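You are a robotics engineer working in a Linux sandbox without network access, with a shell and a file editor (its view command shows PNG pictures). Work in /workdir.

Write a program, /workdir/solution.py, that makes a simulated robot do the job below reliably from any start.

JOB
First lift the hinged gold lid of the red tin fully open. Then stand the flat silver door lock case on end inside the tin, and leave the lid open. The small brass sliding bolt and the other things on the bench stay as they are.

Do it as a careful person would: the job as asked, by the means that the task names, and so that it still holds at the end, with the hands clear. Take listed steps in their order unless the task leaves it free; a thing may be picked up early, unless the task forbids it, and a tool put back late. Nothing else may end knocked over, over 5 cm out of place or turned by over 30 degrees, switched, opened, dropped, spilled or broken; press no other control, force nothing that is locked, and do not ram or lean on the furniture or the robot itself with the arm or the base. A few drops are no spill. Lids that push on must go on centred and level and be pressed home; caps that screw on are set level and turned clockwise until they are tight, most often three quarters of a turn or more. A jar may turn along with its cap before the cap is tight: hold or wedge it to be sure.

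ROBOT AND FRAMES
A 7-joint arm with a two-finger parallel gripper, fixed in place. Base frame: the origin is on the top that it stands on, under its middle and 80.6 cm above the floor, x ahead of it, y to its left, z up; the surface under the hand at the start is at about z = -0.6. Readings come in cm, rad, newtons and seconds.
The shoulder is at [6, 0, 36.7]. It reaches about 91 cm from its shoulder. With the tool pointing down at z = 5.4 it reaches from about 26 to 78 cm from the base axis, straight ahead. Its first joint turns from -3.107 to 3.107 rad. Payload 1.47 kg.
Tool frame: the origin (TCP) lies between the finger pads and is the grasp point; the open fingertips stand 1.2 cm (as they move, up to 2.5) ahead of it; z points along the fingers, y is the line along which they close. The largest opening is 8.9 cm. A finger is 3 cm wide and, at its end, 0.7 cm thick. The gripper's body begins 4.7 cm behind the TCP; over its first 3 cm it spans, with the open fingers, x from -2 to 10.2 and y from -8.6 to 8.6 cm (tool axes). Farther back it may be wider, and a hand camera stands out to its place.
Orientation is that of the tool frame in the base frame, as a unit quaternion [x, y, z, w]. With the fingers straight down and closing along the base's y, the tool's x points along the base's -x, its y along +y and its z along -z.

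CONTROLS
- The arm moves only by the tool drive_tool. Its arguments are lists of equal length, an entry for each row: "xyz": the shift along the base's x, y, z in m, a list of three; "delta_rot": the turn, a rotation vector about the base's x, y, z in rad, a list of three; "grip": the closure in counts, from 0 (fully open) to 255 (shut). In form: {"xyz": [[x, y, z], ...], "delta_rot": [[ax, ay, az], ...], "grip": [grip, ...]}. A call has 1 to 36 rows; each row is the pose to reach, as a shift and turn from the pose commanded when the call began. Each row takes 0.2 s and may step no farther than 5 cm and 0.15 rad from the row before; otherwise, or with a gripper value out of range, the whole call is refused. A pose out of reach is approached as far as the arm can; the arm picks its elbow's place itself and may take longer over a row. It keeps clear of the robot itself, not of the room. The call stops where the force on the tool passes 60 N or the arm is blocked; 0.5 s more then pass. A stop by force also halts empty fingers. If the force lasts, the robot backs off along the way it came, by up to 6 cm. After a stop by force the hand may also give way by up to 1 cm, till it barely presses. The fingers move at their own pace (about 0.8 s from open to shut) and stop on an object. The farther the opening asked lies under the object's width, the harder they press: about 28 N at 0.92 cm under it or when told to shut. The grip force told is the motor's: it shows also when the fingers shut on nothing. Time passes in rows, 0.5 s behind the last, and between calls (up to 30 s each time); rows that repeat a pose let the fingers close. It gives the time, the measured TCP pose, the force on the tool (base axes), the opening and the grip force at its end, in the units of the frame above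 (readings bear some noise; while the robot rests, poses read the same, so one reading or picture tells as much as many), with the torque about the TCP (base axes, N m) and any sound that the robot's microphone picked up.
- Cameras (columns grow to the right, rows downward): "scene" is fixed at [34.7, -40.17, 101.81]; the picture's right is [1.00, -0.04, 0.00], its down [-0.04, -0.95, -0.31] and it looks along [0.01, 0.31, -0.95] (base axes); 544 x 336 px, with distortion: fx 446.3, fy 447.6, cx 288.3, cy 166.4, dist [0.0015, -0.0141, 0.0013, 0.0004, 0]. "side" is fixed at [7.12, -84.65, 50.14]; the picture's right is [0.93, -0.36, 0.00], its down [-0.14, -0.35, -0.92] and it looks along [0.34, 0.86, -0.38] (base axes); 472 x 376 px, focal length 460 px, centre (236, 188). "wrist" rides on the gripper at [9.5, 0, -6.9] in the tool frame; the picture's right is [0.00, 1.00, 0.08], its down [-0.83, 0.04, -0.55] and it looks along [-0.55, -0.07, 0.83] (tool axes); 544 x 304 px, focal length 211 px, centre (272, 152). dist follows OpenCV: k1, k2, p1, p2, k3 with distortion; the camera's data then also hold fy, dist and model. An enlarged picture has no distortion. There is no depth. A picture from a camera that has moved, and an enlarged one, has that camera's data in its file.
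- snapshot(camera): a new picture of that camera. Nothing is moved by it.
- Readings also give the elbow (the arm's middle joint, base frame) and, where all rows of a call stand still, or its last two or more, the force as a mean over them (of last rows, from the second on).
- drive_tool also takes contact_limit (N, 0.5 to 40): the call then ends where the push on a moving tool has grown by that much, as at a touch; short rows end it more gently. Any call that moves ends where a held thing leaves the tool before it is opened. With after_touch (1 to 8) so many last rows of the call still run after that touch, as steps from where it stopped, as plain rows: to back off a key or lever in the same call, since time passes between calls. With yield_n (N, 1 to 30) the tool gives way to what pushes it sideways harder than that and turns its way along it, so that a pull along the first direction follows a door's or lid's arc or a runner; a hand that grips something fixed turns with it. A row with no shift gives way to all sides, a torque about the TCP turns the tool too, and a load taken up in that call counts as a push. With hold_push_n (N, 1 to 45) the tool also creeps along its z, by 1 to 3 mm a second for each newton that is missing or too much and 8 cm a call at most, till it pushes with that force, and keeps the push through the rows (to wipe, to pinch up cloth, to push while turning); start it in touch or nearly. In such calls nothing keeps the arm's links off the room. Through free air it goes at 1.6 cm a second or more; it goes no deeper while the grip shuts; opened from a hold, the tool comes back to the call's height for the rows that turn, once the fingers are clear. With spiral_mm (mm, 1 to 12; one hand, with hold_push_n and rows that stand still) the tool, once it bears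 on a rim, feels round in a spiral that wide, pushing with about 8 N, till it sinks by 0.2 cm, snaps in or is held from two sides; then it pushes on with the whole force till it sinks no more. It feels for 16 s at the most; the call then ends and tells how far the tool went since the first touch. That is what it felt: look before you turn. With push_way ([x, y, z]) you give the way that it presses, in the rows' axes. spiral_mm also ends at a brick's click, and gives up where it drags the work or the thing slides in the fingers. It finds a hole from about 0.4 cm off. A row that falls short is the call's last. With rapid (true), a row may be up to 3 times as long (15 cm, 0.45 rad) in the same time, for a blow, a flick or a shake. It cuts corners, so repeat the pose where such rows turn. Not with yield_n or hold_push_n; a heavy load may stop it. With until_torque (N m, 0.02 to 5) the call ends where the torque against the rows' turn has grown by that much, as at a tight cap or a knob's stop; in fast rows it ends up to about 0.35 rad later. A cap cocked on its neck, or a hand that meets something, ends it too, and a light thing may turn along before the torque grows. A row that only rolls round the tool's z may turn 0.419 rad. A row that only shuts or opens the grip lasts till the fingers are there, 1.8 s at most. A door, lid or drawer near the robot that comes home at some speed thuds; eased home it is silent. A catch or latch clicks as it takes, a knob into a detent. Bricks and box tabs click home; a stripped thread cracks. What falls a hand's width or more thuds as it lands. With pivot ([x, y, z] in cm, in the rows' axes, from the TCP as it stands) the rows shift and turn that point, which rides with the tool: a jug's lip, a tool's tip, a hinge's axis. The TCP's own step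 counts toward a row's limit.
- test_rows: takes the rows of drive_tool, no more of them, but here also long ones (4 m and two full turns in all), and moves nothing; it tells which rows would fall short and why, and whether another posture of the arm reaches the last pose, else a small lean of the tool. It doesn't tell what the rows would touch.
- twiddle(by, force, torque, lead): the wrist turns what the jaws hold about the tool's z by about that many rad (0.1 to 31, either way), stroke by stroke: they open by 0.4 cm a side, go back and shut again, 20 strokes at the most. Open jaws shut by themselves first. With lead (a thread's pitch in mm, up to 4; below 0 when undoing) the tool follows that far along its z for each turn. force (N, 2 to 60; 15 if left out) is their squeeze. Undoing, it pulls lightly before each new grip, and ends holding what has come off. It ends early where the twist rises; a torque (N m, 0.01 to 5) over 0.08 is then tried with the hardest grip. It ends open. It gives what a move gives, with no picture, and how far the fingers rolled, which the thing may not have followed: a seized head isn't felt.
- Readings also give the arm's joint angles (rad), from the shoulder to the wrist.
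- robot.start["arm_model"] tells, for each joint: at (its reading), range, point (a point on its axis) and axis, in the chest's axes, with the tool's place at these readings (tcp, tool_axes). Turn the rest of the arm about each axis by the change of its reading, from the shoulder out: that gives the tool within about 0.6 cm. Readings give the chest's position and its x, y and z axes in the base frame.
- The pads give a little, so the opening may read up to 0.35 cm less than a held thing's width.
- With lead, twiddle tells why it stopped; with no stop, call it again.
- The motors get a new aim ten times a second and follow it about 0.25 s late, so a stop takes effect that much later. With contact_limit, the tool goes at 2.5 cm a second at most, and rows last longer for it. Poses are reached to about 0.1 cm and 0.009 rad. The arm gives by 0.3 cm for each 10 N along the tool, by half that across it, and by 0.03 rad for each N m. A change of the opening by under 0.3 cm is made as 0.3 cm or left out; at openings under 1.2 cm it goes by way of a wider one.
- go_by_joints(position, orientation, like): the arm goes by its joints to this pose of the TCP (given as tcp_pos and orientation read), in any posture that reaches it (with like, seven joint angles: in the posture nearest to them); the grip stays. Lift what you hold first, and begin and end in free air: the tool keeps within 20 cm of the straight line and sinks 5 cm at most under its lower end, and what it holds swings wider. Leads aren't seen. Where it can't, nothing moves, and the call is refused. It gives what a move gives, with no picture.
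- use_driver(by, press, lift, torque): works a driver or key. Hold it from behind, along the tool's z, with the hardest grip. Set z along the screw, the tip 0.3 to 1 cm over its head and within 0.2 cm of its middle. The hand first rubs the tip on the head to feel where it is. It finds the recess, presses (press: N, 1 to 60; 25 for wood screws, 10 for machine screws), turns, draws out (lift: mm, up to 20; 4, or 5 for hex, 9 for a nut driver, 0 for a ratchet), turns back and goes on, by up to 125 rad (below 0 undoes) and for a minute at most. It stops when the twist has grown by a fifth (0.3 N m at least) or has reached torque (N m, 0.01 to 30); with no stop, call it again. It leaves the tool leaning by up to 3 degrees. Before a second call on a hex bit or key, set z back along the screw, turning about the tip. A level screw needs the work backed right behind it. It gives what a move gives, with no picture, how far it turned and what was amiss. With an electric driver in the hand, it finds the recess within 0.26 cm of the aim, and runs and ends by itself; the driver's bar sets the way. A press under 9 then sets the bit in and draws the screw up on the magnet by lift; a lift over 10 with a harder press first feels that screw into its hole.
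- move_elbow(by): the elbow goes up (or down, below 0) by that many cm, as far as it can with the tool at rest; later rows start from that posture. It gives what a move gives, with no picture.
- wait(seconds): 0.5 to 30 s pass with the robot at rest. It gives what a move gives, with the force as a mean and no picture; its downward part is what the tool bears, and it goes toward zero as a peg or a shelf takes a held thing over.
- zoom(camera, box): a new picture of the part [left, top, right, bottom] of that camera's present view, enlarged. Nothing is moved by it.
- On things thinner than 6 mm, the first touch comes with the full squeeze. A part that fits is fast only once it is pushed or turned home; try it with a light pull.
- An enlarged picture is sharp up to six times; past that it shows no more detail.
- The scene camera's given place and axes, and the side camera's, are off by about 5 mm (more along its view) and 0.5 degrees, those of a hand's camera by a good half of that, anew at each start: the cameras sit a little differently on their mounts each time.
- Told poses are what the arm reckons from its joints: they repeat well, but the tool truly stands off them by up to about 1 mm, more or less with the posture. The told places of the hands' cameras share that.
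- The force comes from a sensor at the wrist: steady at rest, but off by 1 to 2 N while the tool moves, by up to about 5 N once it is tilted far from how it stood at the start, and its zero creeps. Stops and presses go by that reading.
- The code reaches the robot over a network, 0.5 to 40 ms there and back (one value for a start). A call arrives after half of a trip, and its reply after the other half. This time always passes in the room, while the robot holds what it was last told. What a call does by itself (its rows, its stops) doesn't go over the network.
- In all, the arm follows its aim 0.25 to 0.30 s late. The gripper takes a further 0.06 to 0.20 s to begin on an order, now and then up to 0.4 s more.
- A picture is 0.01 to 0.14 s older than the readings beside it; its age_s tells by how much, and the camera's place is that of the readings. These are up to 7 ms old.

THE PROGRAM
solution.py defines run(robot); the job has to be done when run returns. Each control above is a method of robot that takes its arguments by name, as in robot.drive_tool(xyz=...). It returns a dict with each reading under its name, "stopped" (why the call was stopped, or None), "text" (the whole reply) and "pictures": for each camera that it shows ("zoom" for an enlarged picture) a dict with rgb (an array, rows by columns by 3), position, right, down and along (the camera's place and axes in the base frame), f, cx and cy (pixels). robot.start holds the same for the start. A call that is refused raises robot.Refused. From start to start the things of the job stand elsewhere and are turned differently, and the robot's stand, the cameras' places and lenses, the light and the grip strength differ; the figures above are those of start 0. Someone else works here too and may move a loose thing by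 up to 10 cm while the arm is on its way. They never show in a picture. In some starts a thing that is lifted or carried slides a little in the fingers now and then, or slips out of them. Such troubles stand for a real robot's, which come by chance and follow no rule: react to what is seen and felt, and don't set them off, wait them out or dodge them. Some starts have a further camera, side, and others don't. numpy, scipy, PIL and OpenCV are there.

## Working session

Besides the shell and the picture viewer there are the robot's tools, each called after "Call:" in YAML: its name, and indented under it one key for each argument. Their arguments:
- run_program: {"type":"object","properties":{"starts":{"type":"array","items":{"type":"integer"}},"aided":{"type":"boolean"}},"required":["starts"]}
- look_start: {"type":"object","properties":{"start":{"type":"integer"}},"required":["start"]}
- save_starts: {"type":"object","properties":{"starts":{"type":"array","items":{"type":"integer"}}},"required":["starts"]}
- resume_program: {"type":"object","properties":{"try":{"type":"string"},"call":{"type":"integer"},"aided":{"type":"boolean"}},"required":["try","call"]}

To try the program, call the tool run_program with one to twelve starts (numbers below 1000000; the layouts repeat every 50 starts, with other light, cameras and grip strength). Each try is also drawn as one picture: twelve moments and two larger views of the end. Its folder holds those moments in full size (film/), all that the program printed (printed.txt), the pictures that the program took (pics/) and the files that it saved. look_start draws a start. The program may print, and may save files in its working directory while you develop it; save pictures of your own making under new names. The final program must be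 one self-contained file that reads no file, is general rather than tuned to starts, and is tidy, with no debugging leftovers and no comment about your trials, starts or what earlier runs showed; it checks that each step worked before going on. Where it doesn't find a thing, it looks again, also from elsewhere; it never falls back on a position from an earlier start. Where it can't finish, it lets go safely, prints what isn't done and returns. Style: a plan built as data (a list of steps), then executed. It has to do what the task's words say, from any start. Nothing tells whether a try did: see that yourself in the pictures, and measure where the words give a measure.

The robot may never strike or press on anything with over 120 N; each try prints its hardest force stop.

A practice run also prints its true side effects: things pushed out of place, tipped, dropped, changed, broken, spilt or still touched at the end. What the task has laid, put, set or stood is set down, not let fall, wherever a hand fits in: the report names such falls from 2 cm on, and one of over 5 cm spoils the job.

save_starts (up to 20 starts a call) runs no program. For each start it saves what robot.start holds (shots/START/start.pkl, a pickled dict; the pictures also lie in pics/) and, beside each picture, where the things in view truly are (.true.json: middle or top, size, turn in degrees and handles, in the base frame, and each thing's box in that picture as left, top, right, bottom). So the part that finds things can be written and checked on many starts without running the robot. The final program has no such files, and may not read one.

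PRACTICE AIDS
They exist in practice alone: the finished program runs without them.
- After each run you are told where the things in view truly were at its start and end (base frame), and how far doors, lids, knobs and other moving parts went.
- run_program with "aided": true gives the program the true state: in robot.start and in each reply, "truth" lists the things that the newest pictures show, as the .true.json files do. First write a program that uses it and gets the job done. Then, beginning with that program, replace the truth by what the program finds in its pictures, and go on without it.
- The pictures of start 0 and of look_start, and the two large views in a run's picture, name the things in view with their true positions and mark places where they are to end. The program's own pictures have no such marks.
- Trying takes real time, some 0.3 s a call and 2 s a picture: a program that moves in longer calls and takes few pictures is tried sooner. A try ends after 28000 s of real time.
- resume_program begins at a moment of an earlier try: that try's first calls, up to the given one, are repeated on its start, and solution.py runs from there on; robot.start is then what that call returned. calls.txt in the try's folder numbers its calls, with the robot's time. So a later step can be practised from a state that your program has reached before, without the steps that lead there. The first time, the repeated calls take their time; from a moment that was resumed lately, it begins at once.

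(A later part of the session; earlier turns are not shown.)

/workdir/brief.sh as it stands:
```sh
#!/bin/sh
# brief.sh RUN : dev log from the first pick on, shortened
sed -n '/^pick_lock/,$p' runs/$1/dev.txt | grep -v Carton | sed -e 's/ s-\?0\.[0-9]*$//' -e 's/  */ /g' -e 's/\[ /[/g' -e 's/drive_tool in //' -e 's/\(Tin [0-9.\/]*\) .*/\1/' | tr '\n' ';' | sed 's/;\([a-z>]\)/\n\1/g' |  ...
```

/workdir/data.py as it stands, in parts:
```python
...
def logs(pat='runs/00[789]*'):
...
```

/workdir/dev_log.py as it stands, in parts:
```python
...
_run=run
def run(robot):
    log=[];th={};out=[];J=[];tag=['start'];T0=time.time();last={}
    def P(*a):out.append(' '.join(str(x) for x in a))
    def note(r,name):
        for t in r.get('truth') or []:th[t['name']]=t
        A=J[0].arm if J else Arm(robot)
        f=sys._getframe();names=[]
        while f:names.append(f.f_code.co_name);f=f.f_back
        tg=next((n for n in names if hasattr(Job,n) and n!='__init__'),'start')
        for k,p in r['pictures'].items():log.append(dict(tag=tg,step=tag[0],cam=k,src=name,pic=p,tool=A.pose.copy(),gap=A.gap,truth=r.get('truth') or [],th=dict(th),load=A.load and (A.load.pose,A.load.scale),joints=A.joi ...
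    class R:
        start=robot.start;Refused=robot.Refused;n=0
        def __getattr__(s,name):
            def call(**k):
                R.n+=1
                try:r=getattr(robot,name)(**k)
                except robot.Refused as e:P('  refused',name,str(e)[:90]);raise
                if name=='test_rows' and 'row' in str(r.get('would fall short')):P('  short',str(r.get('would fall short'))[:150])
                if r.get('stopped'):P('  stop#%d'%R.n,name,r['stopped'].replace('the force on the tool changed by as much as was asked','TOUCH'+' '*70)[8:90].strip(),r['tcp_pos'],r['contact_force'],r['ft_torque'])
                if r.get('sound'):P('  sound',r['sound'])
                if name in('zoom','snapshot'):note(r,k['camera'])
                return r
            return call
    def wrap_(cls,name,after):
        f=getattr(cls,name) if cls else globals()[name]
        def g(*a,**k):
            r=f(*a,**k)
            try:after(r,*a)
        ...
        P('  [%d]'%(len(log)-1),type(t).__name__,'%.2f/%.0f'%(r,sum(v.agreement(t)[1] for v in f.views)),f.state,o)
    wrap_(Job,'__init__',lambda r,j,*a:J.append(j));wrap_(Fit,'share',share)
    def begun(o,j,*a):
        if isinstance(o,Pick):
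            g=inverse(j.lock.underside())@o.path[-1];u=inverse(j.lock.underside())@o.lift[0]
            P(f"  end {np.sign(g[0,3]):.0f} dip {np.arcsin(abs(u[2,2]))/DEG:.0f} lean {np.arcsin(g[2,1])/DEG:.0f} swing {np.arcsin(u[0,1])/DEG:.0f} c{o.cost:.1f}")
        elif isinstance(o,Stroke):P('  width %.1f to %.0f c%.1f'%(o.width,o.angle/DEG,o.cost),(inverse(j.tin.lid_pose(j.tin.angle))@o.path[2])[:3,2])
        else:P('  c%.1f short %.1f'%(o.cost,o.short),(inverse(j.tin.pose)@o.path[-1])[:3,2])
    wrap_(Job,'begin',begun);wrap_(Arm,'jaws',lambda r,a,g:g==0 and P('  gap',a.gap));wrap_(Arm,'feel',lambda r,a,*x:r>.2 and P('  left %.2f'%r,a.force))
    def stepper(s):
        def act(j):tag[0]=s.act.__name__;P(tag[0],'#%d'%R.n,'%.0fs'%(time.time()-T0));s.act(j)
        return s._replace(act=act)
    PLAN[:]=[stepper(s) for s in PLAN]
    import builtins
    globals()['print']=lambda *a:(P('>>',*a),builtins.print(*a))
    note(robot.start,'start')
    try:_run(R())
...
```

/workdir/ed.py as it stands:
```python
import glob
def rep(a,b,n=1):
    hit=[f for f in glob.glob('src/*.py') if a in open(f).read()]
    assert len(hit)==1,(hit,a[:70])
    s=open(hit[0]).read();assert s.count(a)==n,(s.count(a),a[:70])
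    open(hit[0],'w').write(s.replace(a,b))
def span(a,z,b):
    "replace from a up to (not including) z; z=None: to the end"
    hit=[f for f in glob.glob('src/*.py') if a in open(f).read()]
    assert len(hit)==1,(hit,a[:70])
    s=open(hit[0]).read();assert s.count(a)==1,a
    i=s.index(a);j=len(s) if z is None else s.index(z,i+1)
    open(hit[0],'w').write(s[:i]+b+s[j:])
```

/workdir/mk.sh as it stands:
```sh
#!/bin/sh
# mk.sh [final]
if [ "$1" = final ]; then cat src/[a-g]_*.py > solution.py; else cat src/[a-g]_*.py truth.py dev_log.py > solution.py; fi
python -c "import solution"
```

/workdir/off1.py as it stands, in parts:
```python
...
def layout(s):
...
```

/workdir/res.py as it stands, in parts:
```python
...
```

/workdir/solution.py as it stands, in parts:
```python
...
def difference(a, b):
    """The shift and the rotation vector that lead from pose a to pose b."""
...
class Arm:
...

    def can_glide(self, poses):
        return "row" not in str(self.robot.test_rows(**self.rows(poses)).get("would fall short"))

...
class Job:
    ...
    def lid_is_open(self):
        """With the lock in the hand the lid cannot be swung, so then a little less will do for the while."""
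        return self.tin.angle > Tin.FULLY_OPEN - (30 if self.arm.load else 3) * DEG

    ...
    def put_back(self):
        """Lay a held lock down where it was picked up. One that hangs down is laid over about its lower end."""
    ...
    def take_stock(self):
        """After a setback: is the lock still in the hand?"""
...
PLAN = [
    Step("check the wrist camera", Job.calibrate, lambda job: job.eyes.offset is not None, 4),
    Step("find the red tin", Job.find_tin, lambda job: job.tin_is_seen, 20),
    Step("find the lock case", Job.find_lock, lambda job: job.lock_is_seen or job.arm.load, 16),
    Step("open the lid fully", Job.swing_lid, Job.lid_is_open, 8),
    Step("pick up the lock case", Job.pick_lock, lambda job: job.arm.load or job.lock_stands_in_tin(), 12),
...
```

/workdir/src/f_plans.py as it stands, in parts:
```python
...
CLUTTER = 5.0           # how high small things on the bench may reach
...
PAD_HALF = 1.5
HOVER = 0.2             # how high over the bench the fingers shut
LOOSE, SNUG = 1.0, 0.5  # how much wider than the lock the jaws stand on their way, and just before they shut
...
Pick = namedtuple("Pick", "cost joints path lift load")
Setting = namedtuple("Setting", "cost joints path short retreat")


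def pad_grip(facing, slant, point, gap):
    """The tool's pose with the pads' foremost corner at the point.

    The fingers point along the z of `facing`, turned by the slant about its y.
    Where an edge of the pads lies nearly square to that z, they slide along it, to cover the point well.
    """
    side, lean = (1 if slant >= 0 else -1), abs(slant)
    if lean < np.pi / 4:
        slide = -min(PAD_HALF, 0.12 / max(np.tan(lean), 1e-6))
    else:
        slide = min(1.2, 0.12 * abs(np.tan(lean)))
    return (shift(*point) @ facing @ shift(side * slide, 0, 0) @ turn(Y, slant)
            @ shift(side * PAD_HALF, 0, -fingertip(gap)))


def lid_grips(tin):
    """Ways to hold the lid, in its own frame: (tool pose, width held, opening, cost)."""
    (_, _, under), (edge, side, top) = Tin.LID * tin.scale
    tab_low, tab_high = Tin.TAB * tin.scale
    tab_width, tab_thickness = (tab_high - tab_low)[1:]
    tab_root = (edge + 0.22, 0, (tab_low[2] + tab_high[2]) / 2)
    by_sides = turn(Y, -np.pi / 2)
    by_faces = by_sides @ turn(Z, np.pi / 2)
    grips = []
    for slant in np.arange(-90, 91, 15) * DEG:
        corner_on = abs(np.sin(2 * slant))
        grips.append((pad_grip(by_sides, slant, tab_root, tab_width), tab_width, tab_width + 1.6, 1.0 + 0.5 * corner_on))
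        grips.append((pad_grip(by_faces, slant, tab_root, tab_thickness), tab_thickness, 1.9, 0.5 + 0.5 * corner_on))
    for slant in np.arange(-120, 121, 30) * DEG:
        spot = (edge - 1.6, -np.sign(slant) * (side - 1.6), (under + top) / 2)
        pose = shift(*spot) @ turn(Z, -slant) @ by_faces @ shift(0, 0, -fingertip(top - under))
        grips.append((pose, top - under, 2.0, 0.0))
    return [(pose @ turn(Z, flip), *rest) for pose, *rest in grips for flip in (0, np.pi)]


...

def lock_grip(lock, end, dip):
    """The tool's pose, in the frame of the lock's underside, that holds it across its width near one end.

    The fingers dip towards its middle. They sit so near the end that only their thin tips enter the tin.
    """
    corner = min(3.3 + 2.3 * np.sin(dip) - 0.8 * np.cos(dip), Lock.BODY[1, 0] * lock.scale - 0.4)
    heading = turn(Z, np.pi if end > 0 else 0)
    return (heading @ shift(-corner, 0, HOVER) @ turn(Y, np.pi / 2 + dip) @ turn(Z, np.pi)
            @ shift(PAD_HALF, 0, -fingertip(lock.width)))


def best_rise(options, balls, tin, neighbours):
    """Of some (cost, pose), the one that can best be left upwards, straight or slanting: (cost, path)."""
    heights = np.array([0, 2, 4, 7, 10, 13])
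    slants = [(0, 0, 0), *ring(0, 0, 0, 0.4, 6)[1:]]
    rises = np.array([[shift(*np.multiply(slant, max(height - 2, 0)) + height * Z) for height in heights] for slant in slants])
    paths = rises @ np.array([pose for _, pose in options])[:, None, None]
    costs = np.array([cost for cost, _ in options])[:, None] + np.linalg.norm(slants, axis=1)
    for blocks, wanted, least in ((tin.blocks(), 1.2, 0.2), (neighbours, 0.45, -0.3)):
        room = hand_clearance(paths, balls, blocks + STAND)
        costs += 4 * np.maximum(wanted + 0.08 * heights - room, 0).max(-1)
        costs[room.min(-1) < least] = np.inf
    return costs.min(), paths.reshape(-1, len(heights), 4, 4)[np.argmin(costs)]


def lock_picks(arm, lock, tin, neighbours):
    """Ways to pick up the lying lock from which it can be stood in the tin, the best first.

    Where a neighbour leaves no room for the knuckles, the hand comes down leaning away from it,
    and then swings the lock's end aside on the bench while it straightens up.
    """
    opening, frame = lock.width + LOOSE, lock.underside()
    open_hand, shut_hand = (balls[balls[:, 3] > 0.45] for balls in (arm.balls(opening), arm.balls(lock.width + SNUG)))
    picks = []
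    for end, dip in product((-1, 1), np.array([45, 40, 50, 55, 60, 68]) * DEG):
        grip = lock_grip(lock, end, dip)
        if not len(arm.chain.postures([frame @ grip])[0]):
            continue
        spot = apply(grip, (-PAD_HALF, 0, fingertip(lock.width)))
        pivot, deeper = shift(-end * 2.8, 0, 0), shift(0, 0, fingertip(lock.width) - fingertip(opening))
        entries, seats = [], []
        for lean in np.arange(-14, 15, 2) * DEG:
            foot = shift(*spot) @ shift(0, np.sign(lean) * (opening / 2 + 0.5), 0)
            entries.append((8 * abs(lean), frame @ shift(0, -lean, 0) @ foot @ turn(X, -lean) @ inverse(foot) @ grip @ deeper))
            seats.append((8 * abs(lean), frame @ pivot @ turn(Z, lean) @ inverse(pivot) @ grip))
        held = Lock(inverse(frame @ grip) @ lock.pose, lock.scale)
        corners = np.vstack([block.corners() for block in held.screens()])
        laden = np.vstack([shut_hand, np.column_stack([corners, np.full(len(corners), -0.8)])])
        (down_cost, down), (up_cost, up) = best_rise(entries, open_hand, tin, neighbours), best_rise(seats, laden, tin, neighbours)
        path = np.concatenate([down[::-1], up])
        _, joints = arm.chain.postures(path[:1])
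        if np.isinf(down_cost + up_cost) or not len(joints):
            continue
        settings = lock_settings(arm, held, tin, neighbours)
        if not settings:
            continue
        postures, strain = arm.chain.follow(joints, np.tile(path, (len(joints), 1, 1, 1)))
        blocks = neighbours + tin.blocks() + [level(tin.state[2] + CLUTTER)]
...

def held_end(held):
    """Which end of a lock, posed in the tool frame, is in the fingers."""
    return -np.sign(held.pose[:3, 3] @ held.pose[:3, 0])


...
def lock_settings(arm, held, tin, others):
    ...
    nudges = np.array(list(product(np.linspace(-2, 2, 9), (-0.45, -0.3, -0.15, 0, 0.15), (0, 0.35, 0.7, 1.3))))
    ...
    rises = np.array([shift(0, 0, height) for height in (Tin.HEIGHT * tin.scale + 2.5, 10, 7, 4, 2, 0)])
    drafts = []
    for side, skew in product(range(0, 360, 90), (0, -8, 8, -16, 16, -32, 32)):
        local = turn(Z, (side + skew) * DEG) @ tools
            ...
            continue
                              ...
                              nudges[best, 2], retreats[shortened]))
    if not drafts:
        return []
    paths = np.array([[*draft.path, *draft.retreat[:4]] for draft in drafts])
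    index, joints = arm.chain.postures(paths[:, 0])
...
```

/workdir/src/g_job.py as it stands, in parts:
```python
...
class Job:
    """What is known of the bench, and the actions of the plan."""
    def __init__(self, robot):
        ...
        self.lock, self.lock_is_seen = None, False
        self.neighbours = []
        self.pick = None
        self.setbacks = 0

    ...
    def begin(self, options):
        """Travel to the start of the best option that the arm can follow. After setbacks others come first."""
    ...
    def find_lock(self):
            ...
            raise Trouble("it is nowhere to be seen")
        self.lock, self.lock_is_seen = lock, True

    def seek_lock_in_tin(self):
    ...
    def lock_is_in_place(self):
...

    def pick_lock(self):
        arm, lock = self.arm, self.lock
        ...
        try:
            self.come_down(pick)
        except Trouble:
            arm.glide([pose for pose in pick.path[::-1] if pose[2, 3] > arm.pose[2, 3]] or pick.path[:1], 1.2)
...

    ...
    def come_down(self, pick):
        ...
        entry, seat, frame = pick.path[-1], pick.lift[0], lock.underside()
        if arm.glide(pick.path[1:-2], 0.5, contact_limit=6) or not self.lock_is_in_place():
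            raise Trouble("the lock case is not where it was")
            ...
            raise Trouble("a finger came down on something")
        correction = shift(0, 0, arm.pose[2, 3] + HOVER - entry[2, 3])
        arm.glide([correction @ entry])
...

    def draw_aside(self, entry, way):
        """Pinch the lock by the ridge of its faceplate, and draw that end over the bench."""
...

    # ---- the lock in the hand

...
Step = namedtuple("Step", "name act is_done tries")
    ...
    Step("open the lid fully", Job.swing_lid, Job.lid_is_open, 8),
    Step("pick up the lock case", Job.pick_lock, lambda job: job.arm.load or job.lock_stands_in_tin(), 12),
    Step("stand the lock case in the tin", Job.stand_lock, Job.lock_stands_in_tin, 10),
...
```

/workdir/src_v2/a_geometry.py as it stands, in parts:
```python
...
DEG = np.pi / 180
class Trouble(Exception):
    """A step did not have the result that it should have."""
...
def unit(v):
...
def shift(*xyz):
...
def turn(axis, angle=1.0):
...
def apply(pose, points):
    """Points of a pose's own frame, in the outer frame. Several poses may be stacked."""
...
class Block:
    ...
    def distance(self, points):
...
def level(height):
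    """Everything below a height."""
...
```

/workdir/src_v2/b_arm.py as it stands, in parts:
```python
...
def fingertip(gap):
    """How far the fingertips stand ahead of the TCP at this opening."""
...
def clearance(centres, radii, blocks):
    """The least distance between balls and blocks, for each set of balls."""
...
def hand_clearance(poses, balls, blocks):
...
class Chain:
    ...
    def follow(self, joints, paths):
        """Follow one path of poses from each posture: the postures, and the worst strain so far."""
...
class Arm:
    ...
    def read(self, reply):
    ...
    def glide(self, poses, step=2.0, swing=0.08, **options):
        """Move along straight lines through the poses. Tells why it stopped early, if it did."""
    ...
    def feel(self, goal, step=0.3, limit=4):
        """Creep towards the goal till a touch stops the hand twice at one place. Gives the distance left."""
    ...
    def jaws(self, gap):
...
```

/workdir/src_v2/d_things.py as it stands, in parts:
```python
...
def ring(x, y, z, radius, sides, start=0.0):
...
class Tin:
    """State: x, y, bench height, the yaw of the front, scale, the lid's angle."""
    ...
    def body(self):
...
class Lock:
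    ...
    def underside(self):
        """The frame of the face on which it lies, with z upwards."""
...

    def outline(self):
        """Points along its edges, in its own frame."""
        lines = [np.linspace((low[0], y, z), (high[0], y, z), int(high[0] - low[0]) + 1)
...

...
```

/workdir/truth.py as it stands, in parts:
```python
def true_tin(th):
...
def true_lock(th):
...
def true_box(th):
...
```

View /tmp/m.png

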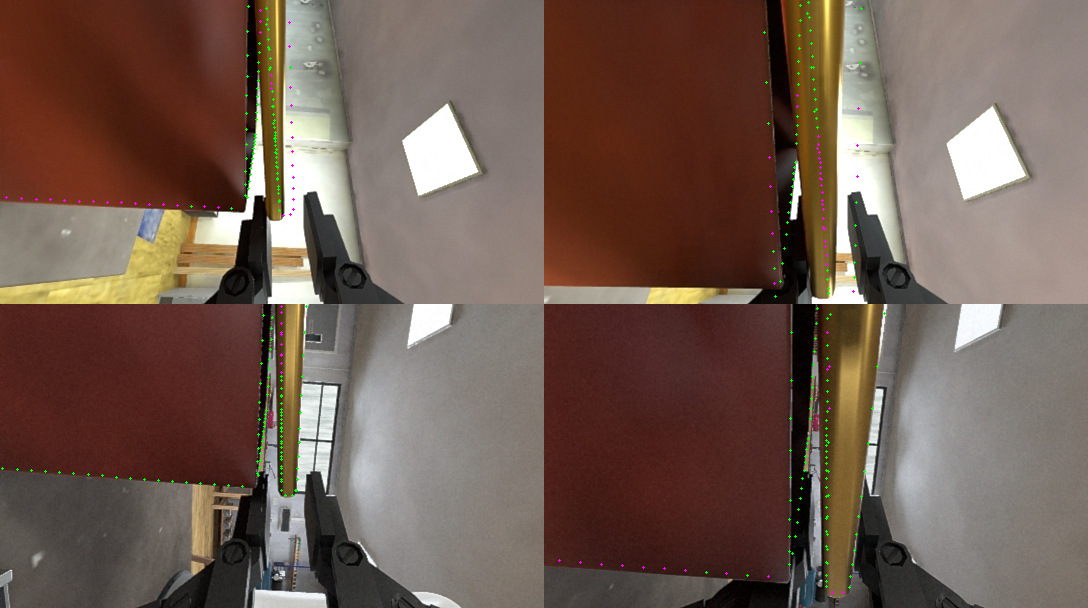

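```bash
cd /workdir && python - <<'E'
from ed import *
rep("tab_thickness, 1.9, 0.5 + 0.5 * corner_on))","tab_thickness, 1.9, 0.5 + 0.5 * corner_on + slant ** 4))")
E
cat > off4.py <<'E'
exec(open('off1.py').read().split("if __name__")[0])
def foot(t,m=0):return ((t['centre'][0],t['centre'][1]),(t['size'][0]+2*m,t['size'][1]+2*m),t['yaw'])
def hit(a,b):return cv2.rotatedRectangleIntersection(a,b)[0]!=0
if sys.argv[1]=='moves':
  for name,l in logs('runs/0*'):
    L=[e['th']['lock case'] for e in l if 'th' in e and 'lock case' in e['th'] and not e.get('load')]
    for a,b in zip(L,L[1:]):
        d=np.array(b['centre'])-a['centre']
        if np.linalg.norm(d)>1.5 and abs(d[2])<2:print(name,turn(Z,-a['yaw']*DEG)[:3,:3]@d,b['yaw']-a['yaw'])
  sys.exit()
rng=np.random.default_rng(1)
lock_settings=lambda *a:[Setting(3,0,0,0,0)]
for s in map(int,sys.argv[1:]):
    A,th=layout(s);tin=true_tin(th);box=true_box(th);tin=Tin([*tin.state[:5],Tin.FULLY_OPEN]);o=[]
    others=[t for n,t in th.items() if 'size' in t and 'centre' in t and 'yaw' in t and not n.startswith('lock')]
    while len(o)<6:
        L=dict(th['lock case']);a=rng.uniform(0,6.28);d=rng.uniform(3,10)*np.array([np.cos(a),np.sin(a),0]);L['centre']=L['centre']+d;L['yaw']+=rng.uniform(-1,1)*float(os.environ.get('YAW',0))
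        if any(hit(foot(L,.3),foot(t)) for t in others):continue
        lock=true_lock({'lock case':L})
        if box and box[0].distance(apply(lock.pose,lock.outline())).min()<.3:continue
        P=lock_picks(A,lock,tin,box)
        o.append('%.0f'%P[0].cost if P else 'NO(r%.0f,box%.1f,tin%.1f)'%(np.linalg.norm(lock.pose[:2,3]-(6,0)),box[0].distance(apply(lock.pose,(-5,2.6,1))) if box else 99,tin.body().distance(apply(lock.pose,(-5,-2.6,1)))))
    print(s,*o,flush=True,end=' | ')
E
python off4.py moves; (python off4.py $(seq 0 19) > /tmp/a & python off4.py $(seq 20 39) > /tmp/b; wait); cat /tmp/a /tmp/b
```

```text
008_start10 [2.97 1.01 0.  ] 2.0
009_start27 [ 7.77 -0.96  0.  ] 4.0
009_start3 [-6.22  0.52  0.  ] -1.0
009_start37 [-6.64  1.73  0.  ] -5.0
012_start1 [ 3.99 -1.35  0.  ] 2.0
012_start6 [-2.82 -1.03  0.  ] -1.0
0 5 NO(r66,box1.7,tin34.2) 4 5 NO(r65,box1.7,tin33.1) 6 | 1 NO(r72,box1.3,tin33.8) 5 NO(r74,box3.2,tin34.2) 4 4 6 | 2 4 4 4 4 4 4 | 3 5 NO(r70,box1.3,tin38.8) 6 4 4 10 | 4 5 4 4 4 4 NO(r71,box1.6,tin24.0) | 5 5 8 5 4 4 5 | 6 NO(r74,box3.9,tin28.0) NO(r74,box2.5,tin30.5) 5 NO(r70,box1.5,tin25.9) 7 4 | 7 4 4 7 11 5 5 | 8 4 NO(r77,box1.7,tin26.4) 4 4 5 7 | 9 4 4 4 6 4 4 | 10 5 5 4 4 4 23 | 11 NO(r68,box1.9,tin36.0) 8 7 7 NO(r73,box1.4,tin40.3) 5 | 12 10 13 8 9 NO(r74,box2.3,tin21.4) NO(r69,box1.3,tin18.5) | 13 4 4 4 4 4 4 | 14 4 4 4 4 4 4 | 15 4 4 4 4 4 4 | 16 5 7 4 4 4 4 | 17 4 4 4 4 4 4 | 18 4 4 4 4 4 4 | 19 4 4 4 4 4 4 | 20 4 4 4 4 4 4 | 21 4 4 4 4 4 4 | 22 4 4 4 4 4 4 | 23 4 4 4 4 4 4 | 24 NO(r87,box2.5,tin42.3) 5 10 NO(r84,box1.4,tin40.4) NO(r90,box5.4,tin43.0) 4 | 25 8 4 8 4 NO(r63,box99.0,tin3.5) 4 | 26 4 4 4 4 4 5 | 27 NO(r78,box2.1,tin15.9) NO(r89,box4.8,tin17.3) 10 4 8 NO(r85,box1.3,tin18.8) | 28 14 9 11 13 NO(r63,box1.5,tin9.9) 11 | 29 4 4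 4 4 4 4 | 30 4 4 4 4 4 4 | 31 4 4 4 5 4 4 | 32 4 4 4 4 4 4 | 33 4 4 4 4 4 4 | 34 4 4 7 NO(r87,box3.1,tin33.7) 10 4 | 35 5 5 4 4 7 5 | 36 NO(r65,box11.9,tin3.3) 4 NO(r63,box11.5,tin3.1) 4 7 4 | 37 4 8 5 14 5 4 | 38 NO(r58,box2.7,tin11.5) 5 NO(r59,box1.4,tin13.5) 5 NO(r58,box1.9,tin12.7) 6 | 39 4 4 4 4 4 4 | 
```

```bash
cd /workdir && cp src/* src_v2/ && cat > /tmp/e.py <<'E'
from ed import *
rep('''Setting = namedtuple(''','''Drag = namedtuple("Drag", "cost joints path")
Setting = namedtuple(''')
rep('''def pad_grip(''','''def with_postures(arm, drafts, paths, blocks, balls):
    """Each draft with each posture from which the arm can follow its path clear of the blocks, the best first."""
    if not drafts:
        return []
    paths = np.array(paths)
    index, joints = arm.chain.postures(paths[:, 0])
    if not len(index):
        return []
    postures, strain = arm.chain.follow(joints, paths[index])
    room = arm.room(postures, blocks, balls).min(1)
    costs = np.array([draft.cost for draft in drafts])[index] + strain[:, -1] + 0.7 * np.abs(joints[:, 2])
    costs += np.where(room > 0.4, 1.5 / np.maximum(room, 0.4), np.inf)
    order = np.argsort(costs + 0.2 * np.linalg.norm(joints - arm.joints, axis=1))
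    return [drafts[index[best]]._replace(cost=costs[best], joints=joints[best]) for best in order if np.isfinite(costs[best])]


def pad_grip(''')
span("    heading = turn(Z, np.pi if end","def best_rise",'''    return turn(Z, np.pi if end > 0 else 0) @ shift(-corner, 0, HOVER) @ dipping(dip, lock.width)


''')
rep("def lock_grip(",'''def dipping(dip, gap):
    """The tool's pose that points along x and downwards, with the pads' lowest corners at the origin."""
    return turn(Y, np.pi / 2 + dip) @ turn(Z, np.pi) @ shift(PAD_HALF, 0, -fingertip(gap))


def lock_grip(''')
rep("    picks = []\n","    drafts = []\n")
span("        path = np.concatenate([down[::-1], up])","def held_end",'''        if np.isfinite(down_cost + up_cost) and (settings := lock_settings(arm, held, tin, neighbours)):
            drafts.append(Pick(2 * abs(dip - 45 * DEG) + down_cost + up_cost + settings[0].cost, None, down[::-1], up, held))
    blocks = [*neighbours, *tin.blocks(), level(tin.state[2] + CLUTTER)]
    return with_postures(arm, drafts, [[*draft.path, *draft.lift] for draft in drafts], blocks, open_hand[open_hand[:, 3] > 3.9])


def lock_drags(arm, spot, way, tin, neighbours):
    """Ways to press the shut fingers on a spot of the lock and draw it along, the best first."""
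    balls, drafts = arm.balls(0), []
    moves = np.array([shift(*move) for move in (10 * Z, 5 * Z, Z, 0 * Z, way, way + 5 * Z, way + 10 * Z)])
    for heading, dip in product(np.arange(0, 360, 20) * DEG, np.array([40, 55, 70]) * DEG):
        path = moves @ shift(*spot) @ turn(Z, heading) @ dipping(dip, 0)
        room = hand_clearance(path, balls, neighbours + tin.blocks()).min()
        if room > 0.3:
            drafts.append(Drag(3 / room, None, path))
    blocks = [*neighbours, *tin.blocks(), level(tin.state[2] + CLUTTER)]
    return with_postures(arm, drafts, [draft.path for draft in drafts], blocks, balls[balls[:, 3] > 3.9])


''')
span('''    if not drafts:
        return []
    paths = np.array([[*draft.path, *draft.retreat''',None,'''    blocks = [*others, *tin.blocks(), level(tin.state[2] + CLUTTER - 1)]
    return with_postures(arm, drafts, [[*draft.path, *draft.retreat[:4]] for draft in drafts], blocks, balls[balls[:, 3] > 1])


''')
rep('''    def outline(self):
''','''    def near_end(self):
        """A spot on its upper face, at the end that lies towards the robot."""
        frame = self.underside()
        return apply(frame, self.scale * np.array([-4 * np.sign(frame[:3, 0] @ frame[:3, 3]), -0.8, self.BODY[1, 2]]))

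    def outline(self):
''')
rep("        self.neighbours = []\n","        self.first_place = None\n        self.way_out = None\n        self.neighbours = []\n")
rep('''        self.lock, self.lock_is_seen = lock, True
''','''        if self.lock is None:
            self.first_place = lock.near_end()
        self.lock, self.lock_is_seen = lock, True
''')
span("    def pick_lock(self):","        try:\n            self.come_down",'''    def make_room(self):
        """Draw the lock a little over the bench: back to its first place if it was moved, else away from what hinders."""
        arm, spot = self.arm, self.lock.near_end()
        back = (self.first_place - spot) * (1, 1, 0)
        distance = np.linalg.norm(back)
        way = back * min(1, 4 / distance) if 1.5 < distance < 12 else 1.3 * unit(self.way_out * (1, 1, 0))
        self.way_out = None
        arm.jaws(0)
        _, _, near, _, _, *away = self.begin(lock_drags(arm, spot, way, self.tin, self.neighbours)).path
        self.lock_is_seen = False
        if arm.feel(near, 0.5) < 0.3 and self.lock_is_in_place():
            arm.feel(shift(0, 0, -1.5) @ near, 0.15)
            pressed = shift(0, 0, -0.3) @ arm.pose
            arm.glide([pressed, shift(*way) @ pressed], 0.25)
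        arm.glide([shift(0, 0, 2) @ arm.pose, *away], 1)

    def pick_lock(self):
        arm, lock = self.arm, self.lock
        picks = lock_picks(arm, lock, self.tin, self.neighbours)
        if not picks:
            ways = np.array(ring(0, 0, 0, 1, 12))
            spots = lock.near_end() + ways
            room = np.minimum(clearance(spots[:, None], 0, self.neighbours + self.tin.blocks()), 10)
            self.way_out = ways[np.argmax(room - 0.5 * np.linalg.norm(spots, axis=1))]
            raise Trouble("there is no room for the hand")
        arm.jaws(lock.width + LOOSE)
        self.pick = pick = self.begin(picks)
        self.lock_is_seen = False
''')
span("        if arm.glide(pick.path[1:-2], 0.5","        correction = shift",'''        arm.feel(pick.path[1], 0.5)
        free = arm.torque
        blocked = arm.feel(pick.path[-3], 0.5) > 0.3
        if not blocked and self.lock_is_in_place():
            blocked = arm.feel(pick.path[-2]) > 0.3 or arm.feel(shift(0, 0, -HOVER - 0.4) @ entry, 0.15) > 0.75
        side = np.sign((arm.torque - free) @ frame[:3, 0])
        if not self.lock_is_in_place():
            raise Trouble("the lock case is not where it was")
        if blocked:
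            self.way_out = -side * frame[:3, 1]
            raise Trouble("the hand came down on something")
''')
span("    def draw_aside(self","    # ---- the lock in the hand","")
rep('''    Step("pick up the lock''','''    Step("make room beside the lock case", Job.make_room, lambda job: job.way_out is None, 8),
    Step("pick up the lock''')
E
python /tmp/e.py; sed -n '/def come_down/,/# ---- the lock in the hand/p' src/g_job.py
```

```text
    def come_down(self, pick):
        """Go down a pick's path till the fingers touch the bench, make sure that the lock is there, and grip it."""
        arm, lock = self.arm, self.lock
        entry, seat, frame = pick.path[-1], pick.lift[0], lock.underside()
        arm.feel(pick.path[1], 0.5)
        free = arm.torque
        blocked = arm.feel(pick.path[-3], 0.5) > 0.3
        if not blocked and self.lock_is_in_place():
            blocked = arm.feel(pick.path[-2]) > 0.3 or arm.feel(shift(0, 0, -HOVER - 0.4) @ entry, 0.15) > 0.75
        side = np.sign((arm.torque - free) @ frame[:3, 0])
        if not self.lock_is_in_place():
            raise Trouble("the lock case is not where it was")
        if blocked:
            self.way_out = -side * frame[:3, 1]
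            raise Trouble("the hand came down on something")
        correction = shift(0, 0, arm.pose[2, 3] + HOVER - entry[2, 3])
        arm.glide([correction @ entry])
        if not self.lock_is_in_place():
            raise Trouble("the lock case is not where it was")
        if np.linalg.norm(difference(entry, seat)[1]) > DEG:
            arm.jaws(lock.width + SNUG)
            arm.feel(correction @ seat, limit=8)
        arm.jaws(0)
        if abs(arm.gap - lock.width) > 0.5:
            arm.jaws(lock.width + LOOSE)
            raise Trouble("the fingers missed the lock case")

    # ---- the lock in the hand
```

```bash
cd /workdir && cat > /tmp/e.py <<'E'
from ed import *
span("        entry, seat, frame = pick.path[-1]","        if np.linalg.norm(difference(entry, seat)",'''        entry, seat = pick.path[-1], pick.lift[0]
        bench = shift(0, 0, -HOVER - 0.4) @ entry
        for goal, step, allowed in ((pick.path[-3], 0.5, 0.3), (pick.path[-2], 0.3, 0.3), (bench, 0.15, 0.75)):
            blocked = arm.feel(goal, step) > allowed
            if not self.lock_is_in_place():
                raise Trouble("the lock case is not where it was")
            if blocked:
                along = lock.pose[:3, 0]
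                self.way_out = np.cross(along, Z) * (arm.probe() @ along)
                raise Trouble("the hand came down on something")
        correction = shift(0, 0, arm.pose[2, 3] + HOVER - entry[2, 3])
        arm.glide([correction @ entry])
''')
rep('''    def can_glide(''','''    def probe(self):
        """Press lightly on what the hand touches. Gives the torque that this causes."""
        before = self.torque
        self.glide([shift(0, 0, -0.2) @ self.pose] * 2)
        return self.torque - before

    def can_glide(''')
rep("        return self.tin.angle > Tin.FULLY_OPEN","        return self.tin is not None and self.tin.angle > Tin.FULLY_OPEN")
span("def run(robot):",None,'''def run(robot):
    """Always works at the first step whose result does not hold, so what comes undone is done again."""
    job = Job(robot)
    tries, setbacks = Counter(), Counter()
    while step := next((step for step in PLAN if not step.is_done(job)), None):
        if tries[step] == step.tries:
            with suppress(Trouble, robot.Refused):
                job.put_back()
            print("Not done:", "; ".join(left.name for left in PLAN[PLAN.index(step):] if not left.is_done(job)))
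            return
        tries[step] += 1
        job.setbacks = setbacks[step]
        try:
            step.act(job)
        except (Trouble, robot.Refused) as trouble:
            print(f"Could not {step.name}: {trouble}")
            setbacks[step] += 1
            job.take_stock()
    print("Done: the lid is open and the lock case stands in the tin.")
''')
E
python /tmp/e.py; python - <<'E'
s=open('/workdir/dev_log.py').read()
s=s.replace("        else:P('  c%.1f short","        elif isinstance(o,Drag):P('  drag c%.1f'%o.cost,o.path[0][:3,2],(o.path[4]-o.path[3])[:3,3])\n        else:P('  c%.1f short").replace("wrap_(Job,'begin',begun);","wrap_(Job,'begin',begun);wrap_(Arm,'probe',lambda r,a:P('  probe',r,a.force));")
open('/workdir/dev_log.py','w').write(s)
E
cat > dev_force.py <<'E'
# dev: drag the lock towards the spindles once, to try the drag and the blocked finger
_pl=Job.pick_lock;_n=[0]
def pick_lock(j):
    _n[0]+=1
    if _n[0]==1:
        first=j.first_place;j.first_place=j.lock.near_end()+j.lock.pose[:3,:3]@(3.5,-1.3,0);j.way_out=X;j.make_room();j.first_place=first;return
    _pl(j)
PLAN[:]=[s._replace(act=pick_lock) if s.act is _pl else s for s in PLAN]
E
./mk.sh; cat dev_force.py >> solution.py
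```

```text
(no output)
```

Call:
run_program:
  starts: [13,0]
  aided: true

```text
start 13: the program ran to its end; ended at 247 s after 150 calls; force stops 0; side effects: none; picture: runs/015_start13/film.png
truly, at the start (base frame, cm): spiced caddy lid middle [29.5, -35.7, 12.0], turned to 6.7 degrees (shut 0.0, open 105.0); lock case middle [69.2, -14.3, 0.5], turned -15.0 degrees; spiced tea caddy middle [29.6, -35.7, 5.2], turned -92.0 degrees; digital caliper middle [33.5, -19.8, -0.1], turned -52.0 degrees
truly, at the end (base frame, cm): spiced caddy lid middle [36.0, -36.3, 15.7], turned to 105.0 degrees (shut 0.0, open 105.0); lock case middle [29.6, -35.9, 6.5], turned -90.0 degrees; inside of the spiced caddy top [29.7, -36.2, -0.4], turned -91.0 degrees; lock latch middle [29.8, -39.3, 4.7], slid to 0.18 (shut 0.0, open 1.1); spiced tea caddy middle [29.7, -36.2, 5.2], turned -91.0 degrees; digital caliper middle [33.5, -19.8, -0.1], turned -52.0 degrees; caliper jaw middle [30.7, -14.2, 0.1], slid to -0.0 (shut 0.0, open 11.0); blue clamp jaw middle [39.5, -10.4, 0.4], slid to -3.52 (shut -3.5, open 11.1); sliding clamp middle [39.6, -12.4, 0.4], turned -52.0 degrees; bolt knob middle [52.2, -14.5, 0.6], slid to -0.0 (shut 0.0, open 2.9); barrel bolt middle [52.7, -14.6, 0.3], turned -18.0 degrees; top leg of the rule middle [17.3, -0.8, 0.5], turned to 0.0 degrees (shut 0.0, open 180.0); third leg of the rule middle [17.3, -0.8, 0.2], turned to 0.0 degrees (shut 0.0, open 180.0); gauge fence middle [42.4, -1.2, 1.6], slid to 0.0 (shut 0.0, open 8.6)
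truly, parts that move: spiced caddy lid turns from 0 (shut) to 105 (open) degrees: 6.7 at the start, 6.6 to 105 on the way, 105 at the end; blue clamp jaw slides from -35 (shut) to 111 (open) mm: -35.2 at the start, -35.2 to -35.2 on the way, -35.2 at the end; caliper jaw slides from 0 (shut) to 110 (open) mm: -0 at the start, -0 to -0 on the way, -0 at the end; gauge fence slides from 0 (shut) to 86 (open) mm: 0 at the start, 0 to 0 on the way, 0 at the end; bolt knob slides from 0 (shut) to 29 (open) mm: -0 at the start, -0 to -0 on the way, -0 at the end; top leg of the rule turns from 0 (shut) to 180 (open) degrees: 0 at the start, 0 to 0 on the way, 0 at the end; third leg of the rule turns from 0 (shut) to 180 (open) degrees: 0 at the start, 0 to 0 on the way, 0 at the end; second leg of the rule turns from 0 (shut) to 180 (open) degrees: 0 at the start, 0 to 0 on the way, 0 at the end
Could not open the lid fully: the swing was stopped
Done: the lid is open and the lock case stands in the tin.

start 0: the program ran to its end; ended at 242 s after 138 calls; force stops 0; side effects: none; picture: runs/015_start0/film.png
truly, at the start (base frame, cm): spiced caddy lid middle [34.5, -29.6, 11.8], turned to 11.7 degrees (shut 0.0, open 105.0); lock case middle [64.1, -5.6, 0.5], turned -6.0 degrees; grinding disc middle [61.7, 8.5, 9.3], turned 11.0 degrees; bolt knob middle [49.6, -7.2, 0.6], slid to -0.0 (shut 0.0, open 2.9); barrel bolt middle [50.0, -7.5, 0.3], turned -43.0 degrees; blue clamp jaw middle [36.7, -3.1, 0.4], slid to -3.45 (shut -3.4, open 10.8); gauge fence middle [41.4, 6.4, 1.5], slid to 0.0 (shut 0.0, open 8.2); sliding clamp middle [36.9, -5.0, 0.4], turned -49.0 degrees; pencil gauge middle [39.3, 8.7, 1.5], turned -48.0 degrees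; digital caliper middle [30.4, -13.8, -0.1], turned -54.0 degrees; spiced tea caddy middle [34.4, -29.6, 4.9], turned -24.0 degrees; caliper jaw middle [27.8, -8.1, 0.1], slid to -0.0 (shut 0.0, open 11.0); large screw box middle [63.6, 7.7, 4.2], turned -11.0 degrees
truly, at the end (base frame, cm): spiced caddy lid middle [37.2, -24.3, 15.0], turned to 104.3 degrees (shut 0.0, open 105.0); lock case middle [34.4, -29.6, 6.2], turned -24.0 degrees; inside of the spiced caddy top [34.8, -29.7, -0.4], turned -24.0 degrees; lock latch middle [37.5, -30.7, 4.5], slid to 0.04 (shut 0.0, open 1.1); spiced tea caddy middle [34.8, -29.7, 4.9], turned -24.0 degrees; digital caliper middle [30.4, -13.8, -0.1], turned -54.0 degrees; caliper jaw middle [27.8, -8.1, 0.1], slid to -0.0 (shut 0.0, open 11.0); blue clamp jaw middle [36.7, -3.1, 0.4], slid to -3.45 (shut -3.4, open 10.8); bolt knob middle [49.6, -7.2, 0.6], slid to -0.0 (shut 0.0, open 2.9); barrel bolt middle [50.0, -7.5, 0.3], turned -43.0 degrees; sliding clamp middle [36.9, -5.0, 0.4], turned -49.0 degrees
truly, parts that move: spiced caddy lid turns from 0 (shut) to 105 (open) degrees: 11.7 at the start, 11.7 to 105 on the way, 104.3 at the end; bolt knob slides from 0 (shut) to 29 (open) mm: -0 at the start, -0 to -0 on the way, -0 at the end; blue clamp jaw slides from -34 (shut) to 108 (open) mm: -34.5 at the start, -34.5 to -34.5 on the way, -34.5 at the end; gauge fence slides from 0 (shut) to 82 (open) mm: 0 at the start, 0 to 0 on the way, 0 at the end; caliper jaw slides from 0 (shut) to 110 (open) mm: -0 at the start, -0 to -0 on the way, -0 at the end; top leg of the rule turns from 0 (shut) to 180 (open) degrees: 0 at the start, 0 to 0 on the way, 0 at the end; third leg of the rule turns from 0 (shut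) to 180 (open) degrees: 0 at the start, 0 to 0 on the way, 0 at the end; second leg of the rule turns from 0 (shut) to 180 (open) degrees: 0 at the start, 0 to 0 on the way, 0 at the end
Could not pick up the lock case: the lock case is not where it was
Done: the lid is open and the lock case stands in the tin.
```

```bash
cd /workdir && ./brief.sh 015_start13 && ./brief.sh 015_start0 && python res.py 015
```

```text
pick_lock #78 129s; gap 0.0; drag c1.1 [0.34 0. -0.94] [3.06 -2.14 0. ]; [19] Lock 0.55/62 [-0.07 -0.01 -0.06 0. 0. 0. ] err [-0.12 0.03 -0.02]; stop#86 row 10: TOUCH [65.7, -14.11, 3.77] [0.7, 0.2, -0.1] [-0.02, 0.07, 0.0]; stop#87 row 3: TOUCH [65.68, -14.07, 3.77] [-0.1, 0.4, 0.6] [-0.02, 0.05, 0.0]; left 0.59 [-0.1 0.4 0.6]
find_lock #89 153s; [20] Lock 0.54/74 [72.28 -16.3 -0.55 6.05 1. ] err [-0.12 0.1 0.05]; [21] Lock 0.49/141 [72.21 -16.28 -0.31 -0.24 0.99] err [-0.19 0.12 0.28]
pick_lock #97 166s; end -1 dip 45 lean 0 swing 0 c3.8; [22] Lock 0.52/76 [0.1 0.04 -0.17 0. -0. 0.01] err [-0.08 0.13 0.11]; [23] Lock 0.52/74 [0.06 -0. -0.15 0. -0. 0. ] err [-0.13 0.1 0.12]; [24] Lock 0.47/70 [0.09 0.03 -0.24 0. 0. 0.01] err [-0.09 0.13 0.03]; gap 5.29; [25] Lock 0.55/67 [-0.03 -0.03 -0.02 0. 0.03 -0. ] err [-0.15 0.03 -0.1 ]
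stand_lock #115 210s; c3.1 short 0.0 [-0.74 0.02 -0.68]; [26] Lock 0.55/69 [0.36 0.01 0.35 -0.01 0.05 0. ] err [0.03 0.01 0.17]; c2.1 short 0.0 [-0.74 -0.05 -0.67]; [27] Lock 0.55/68 [0.43 -0.03 0.32 -0.01 0.04 0. ] err [-0. -0.06 0.12]; [28] Tin 0.47/29; [29] Tin 0.54/51; stop#131 row 13: TOUCH [27.87, -36.05, 12.98] [0.3, 0.3, -3.2] [-0.06, 0.1, -0.03]; stop#132 row 3: TOUCH [27.88, -36.06, 12.98] [0.2, 0.4, -2.9] [-0.06, 0.13, -0.03]; left 0.93 [0.2 0.4 -2.9]
find_tin #136 259s; [31] Tin 0.51/221
find_lock #144 268s; [33] Lock 0.40/106 [-0.15 -1.66 -0.36 0.25 0.04 -0.34] err [-0.11 0.05 0.01]
>> Done: the lid is open and the lock case stands in the tin.
end #150 279s;

pick_lock #50 92s; gap 0.0; drag c1.0 [0.1 0.56 -0.82] [3.34 -1.67 0. ]; [14] Lock 0.46/60 [-0.06 -0.11 -0.09 -0. -0. 0.01] err [-0.06 -0.09 -0.07]; stop#57 row 10: TOUCH [60.2, -6.09, 3.75] [-0.2, 0.0, 0.9] [-0.08, -0.05, -0.02]; stop#58 row 4: TOUCH [60.16, -6.08, 3.75] [-0.8, -0.2, 1.2] [-0.05, -0.03, -0.03]; left 0.55 [-0.8 -0.2 1.2]
find_lock #60 116s; [15] Lock 0.51/69 [67.46 -7.35 -0.5 6.18 0.96] err [-0.04 0.05 0.06]; [16] Lock 0.44/133 [67.48 -7.33 -0.57 6.18 0.96] err [-0.02 0.07 -0.01]
pick_lock #68 128s; end -1 dip 45 lean 0 swing 0 c3.9; [17] Lock -0.12/73 [0.04 0.27 -0. 0. 0. 0. ] err [-8.26 -1.06 -0.01]
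>> Could not pick up the lock case: the lock case is not where it was
find_lock #77 155s; [18] Lock 0.41/72 [75.62 -6.01 -0.53 -0.04 0.95] err [-0.18 -0.01 0.02]; [19] Lock 0.38/137 [75.66 -5.95 -0.41 -0.05 0.95] err [-0.14 0.05 0.14]
pick_lock #85 167s; end -1 dip 45 lean -14 swing 10 c9.3; [20] Lock 0.46/70 [0.06 -0.09 -0.13 0. -0. 0. ] err [-0.09 -0.04 0.01]; [21] Lock 0.49/73 [0.09 -0.05 -0.26 -0. -0. 0. ] err [-0.05 -0.01 -0.12]; [22] Lock 0.46/74 [0.1 -0.08 -0.24 -0. -0. 0. ] err [-0.04 -0.03 -0.1 ]; gap 5.11; [23] Lock 0.51/65 [-0.08 -0. 0.22 -0.01 -0.04 0.01] err [-0.08 -0.01 -0.19]
stand_lock #105 216s; c2.5 short 0.0 [-0.68 -0.05 -0.73]; [24] Lock 0.43/70 [-0.05 0.07 0.17 -0.01 -0.04 0.01] err [-0.03 0.08 -0.02]; [25] Tin 0.52/37; [26] Tin 0.58/77; stop#119 row 15: TOUCH [33.59, -31.26, 12.23] [-0.2, -0.1, -2.8] [-0.06, 0.01, 0.0]; stop#120 row 4: TOUCH [33.62, -31.34, 12.24] [-0.1, -0.1, -2.4] [-0.09, 0.04, 0.01]; left 0.70 [-0.1 -0.1 -2.4]
find_tin #124 258s; [28] Tin 0.49/218
find_lock #132 268s; [30] Lock 0.41/102 [-0.25 -1.56 -0.12 0.23 -0.01 0.01] err [-0.09 0.02 0.25]
>> Done: the lid is open and the lock case stands in the tin.
end #138 279s;

015_start0 lean 13 cc ft fl sl ft pl fl pl fl pl sl ft fl ee | min share tin 0.49 lock -0.12 carton [0.52, 0.56, 0.54] short ['0.0'] ref 0 279s
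015_start13 lean 15 cc ft fl sl ft sl ft pl fl pl sl ft fl ee | min share tin 0.36 lock 0.40 carton [0.54, 0.53] short ['0.0'] ref 0 279s
```

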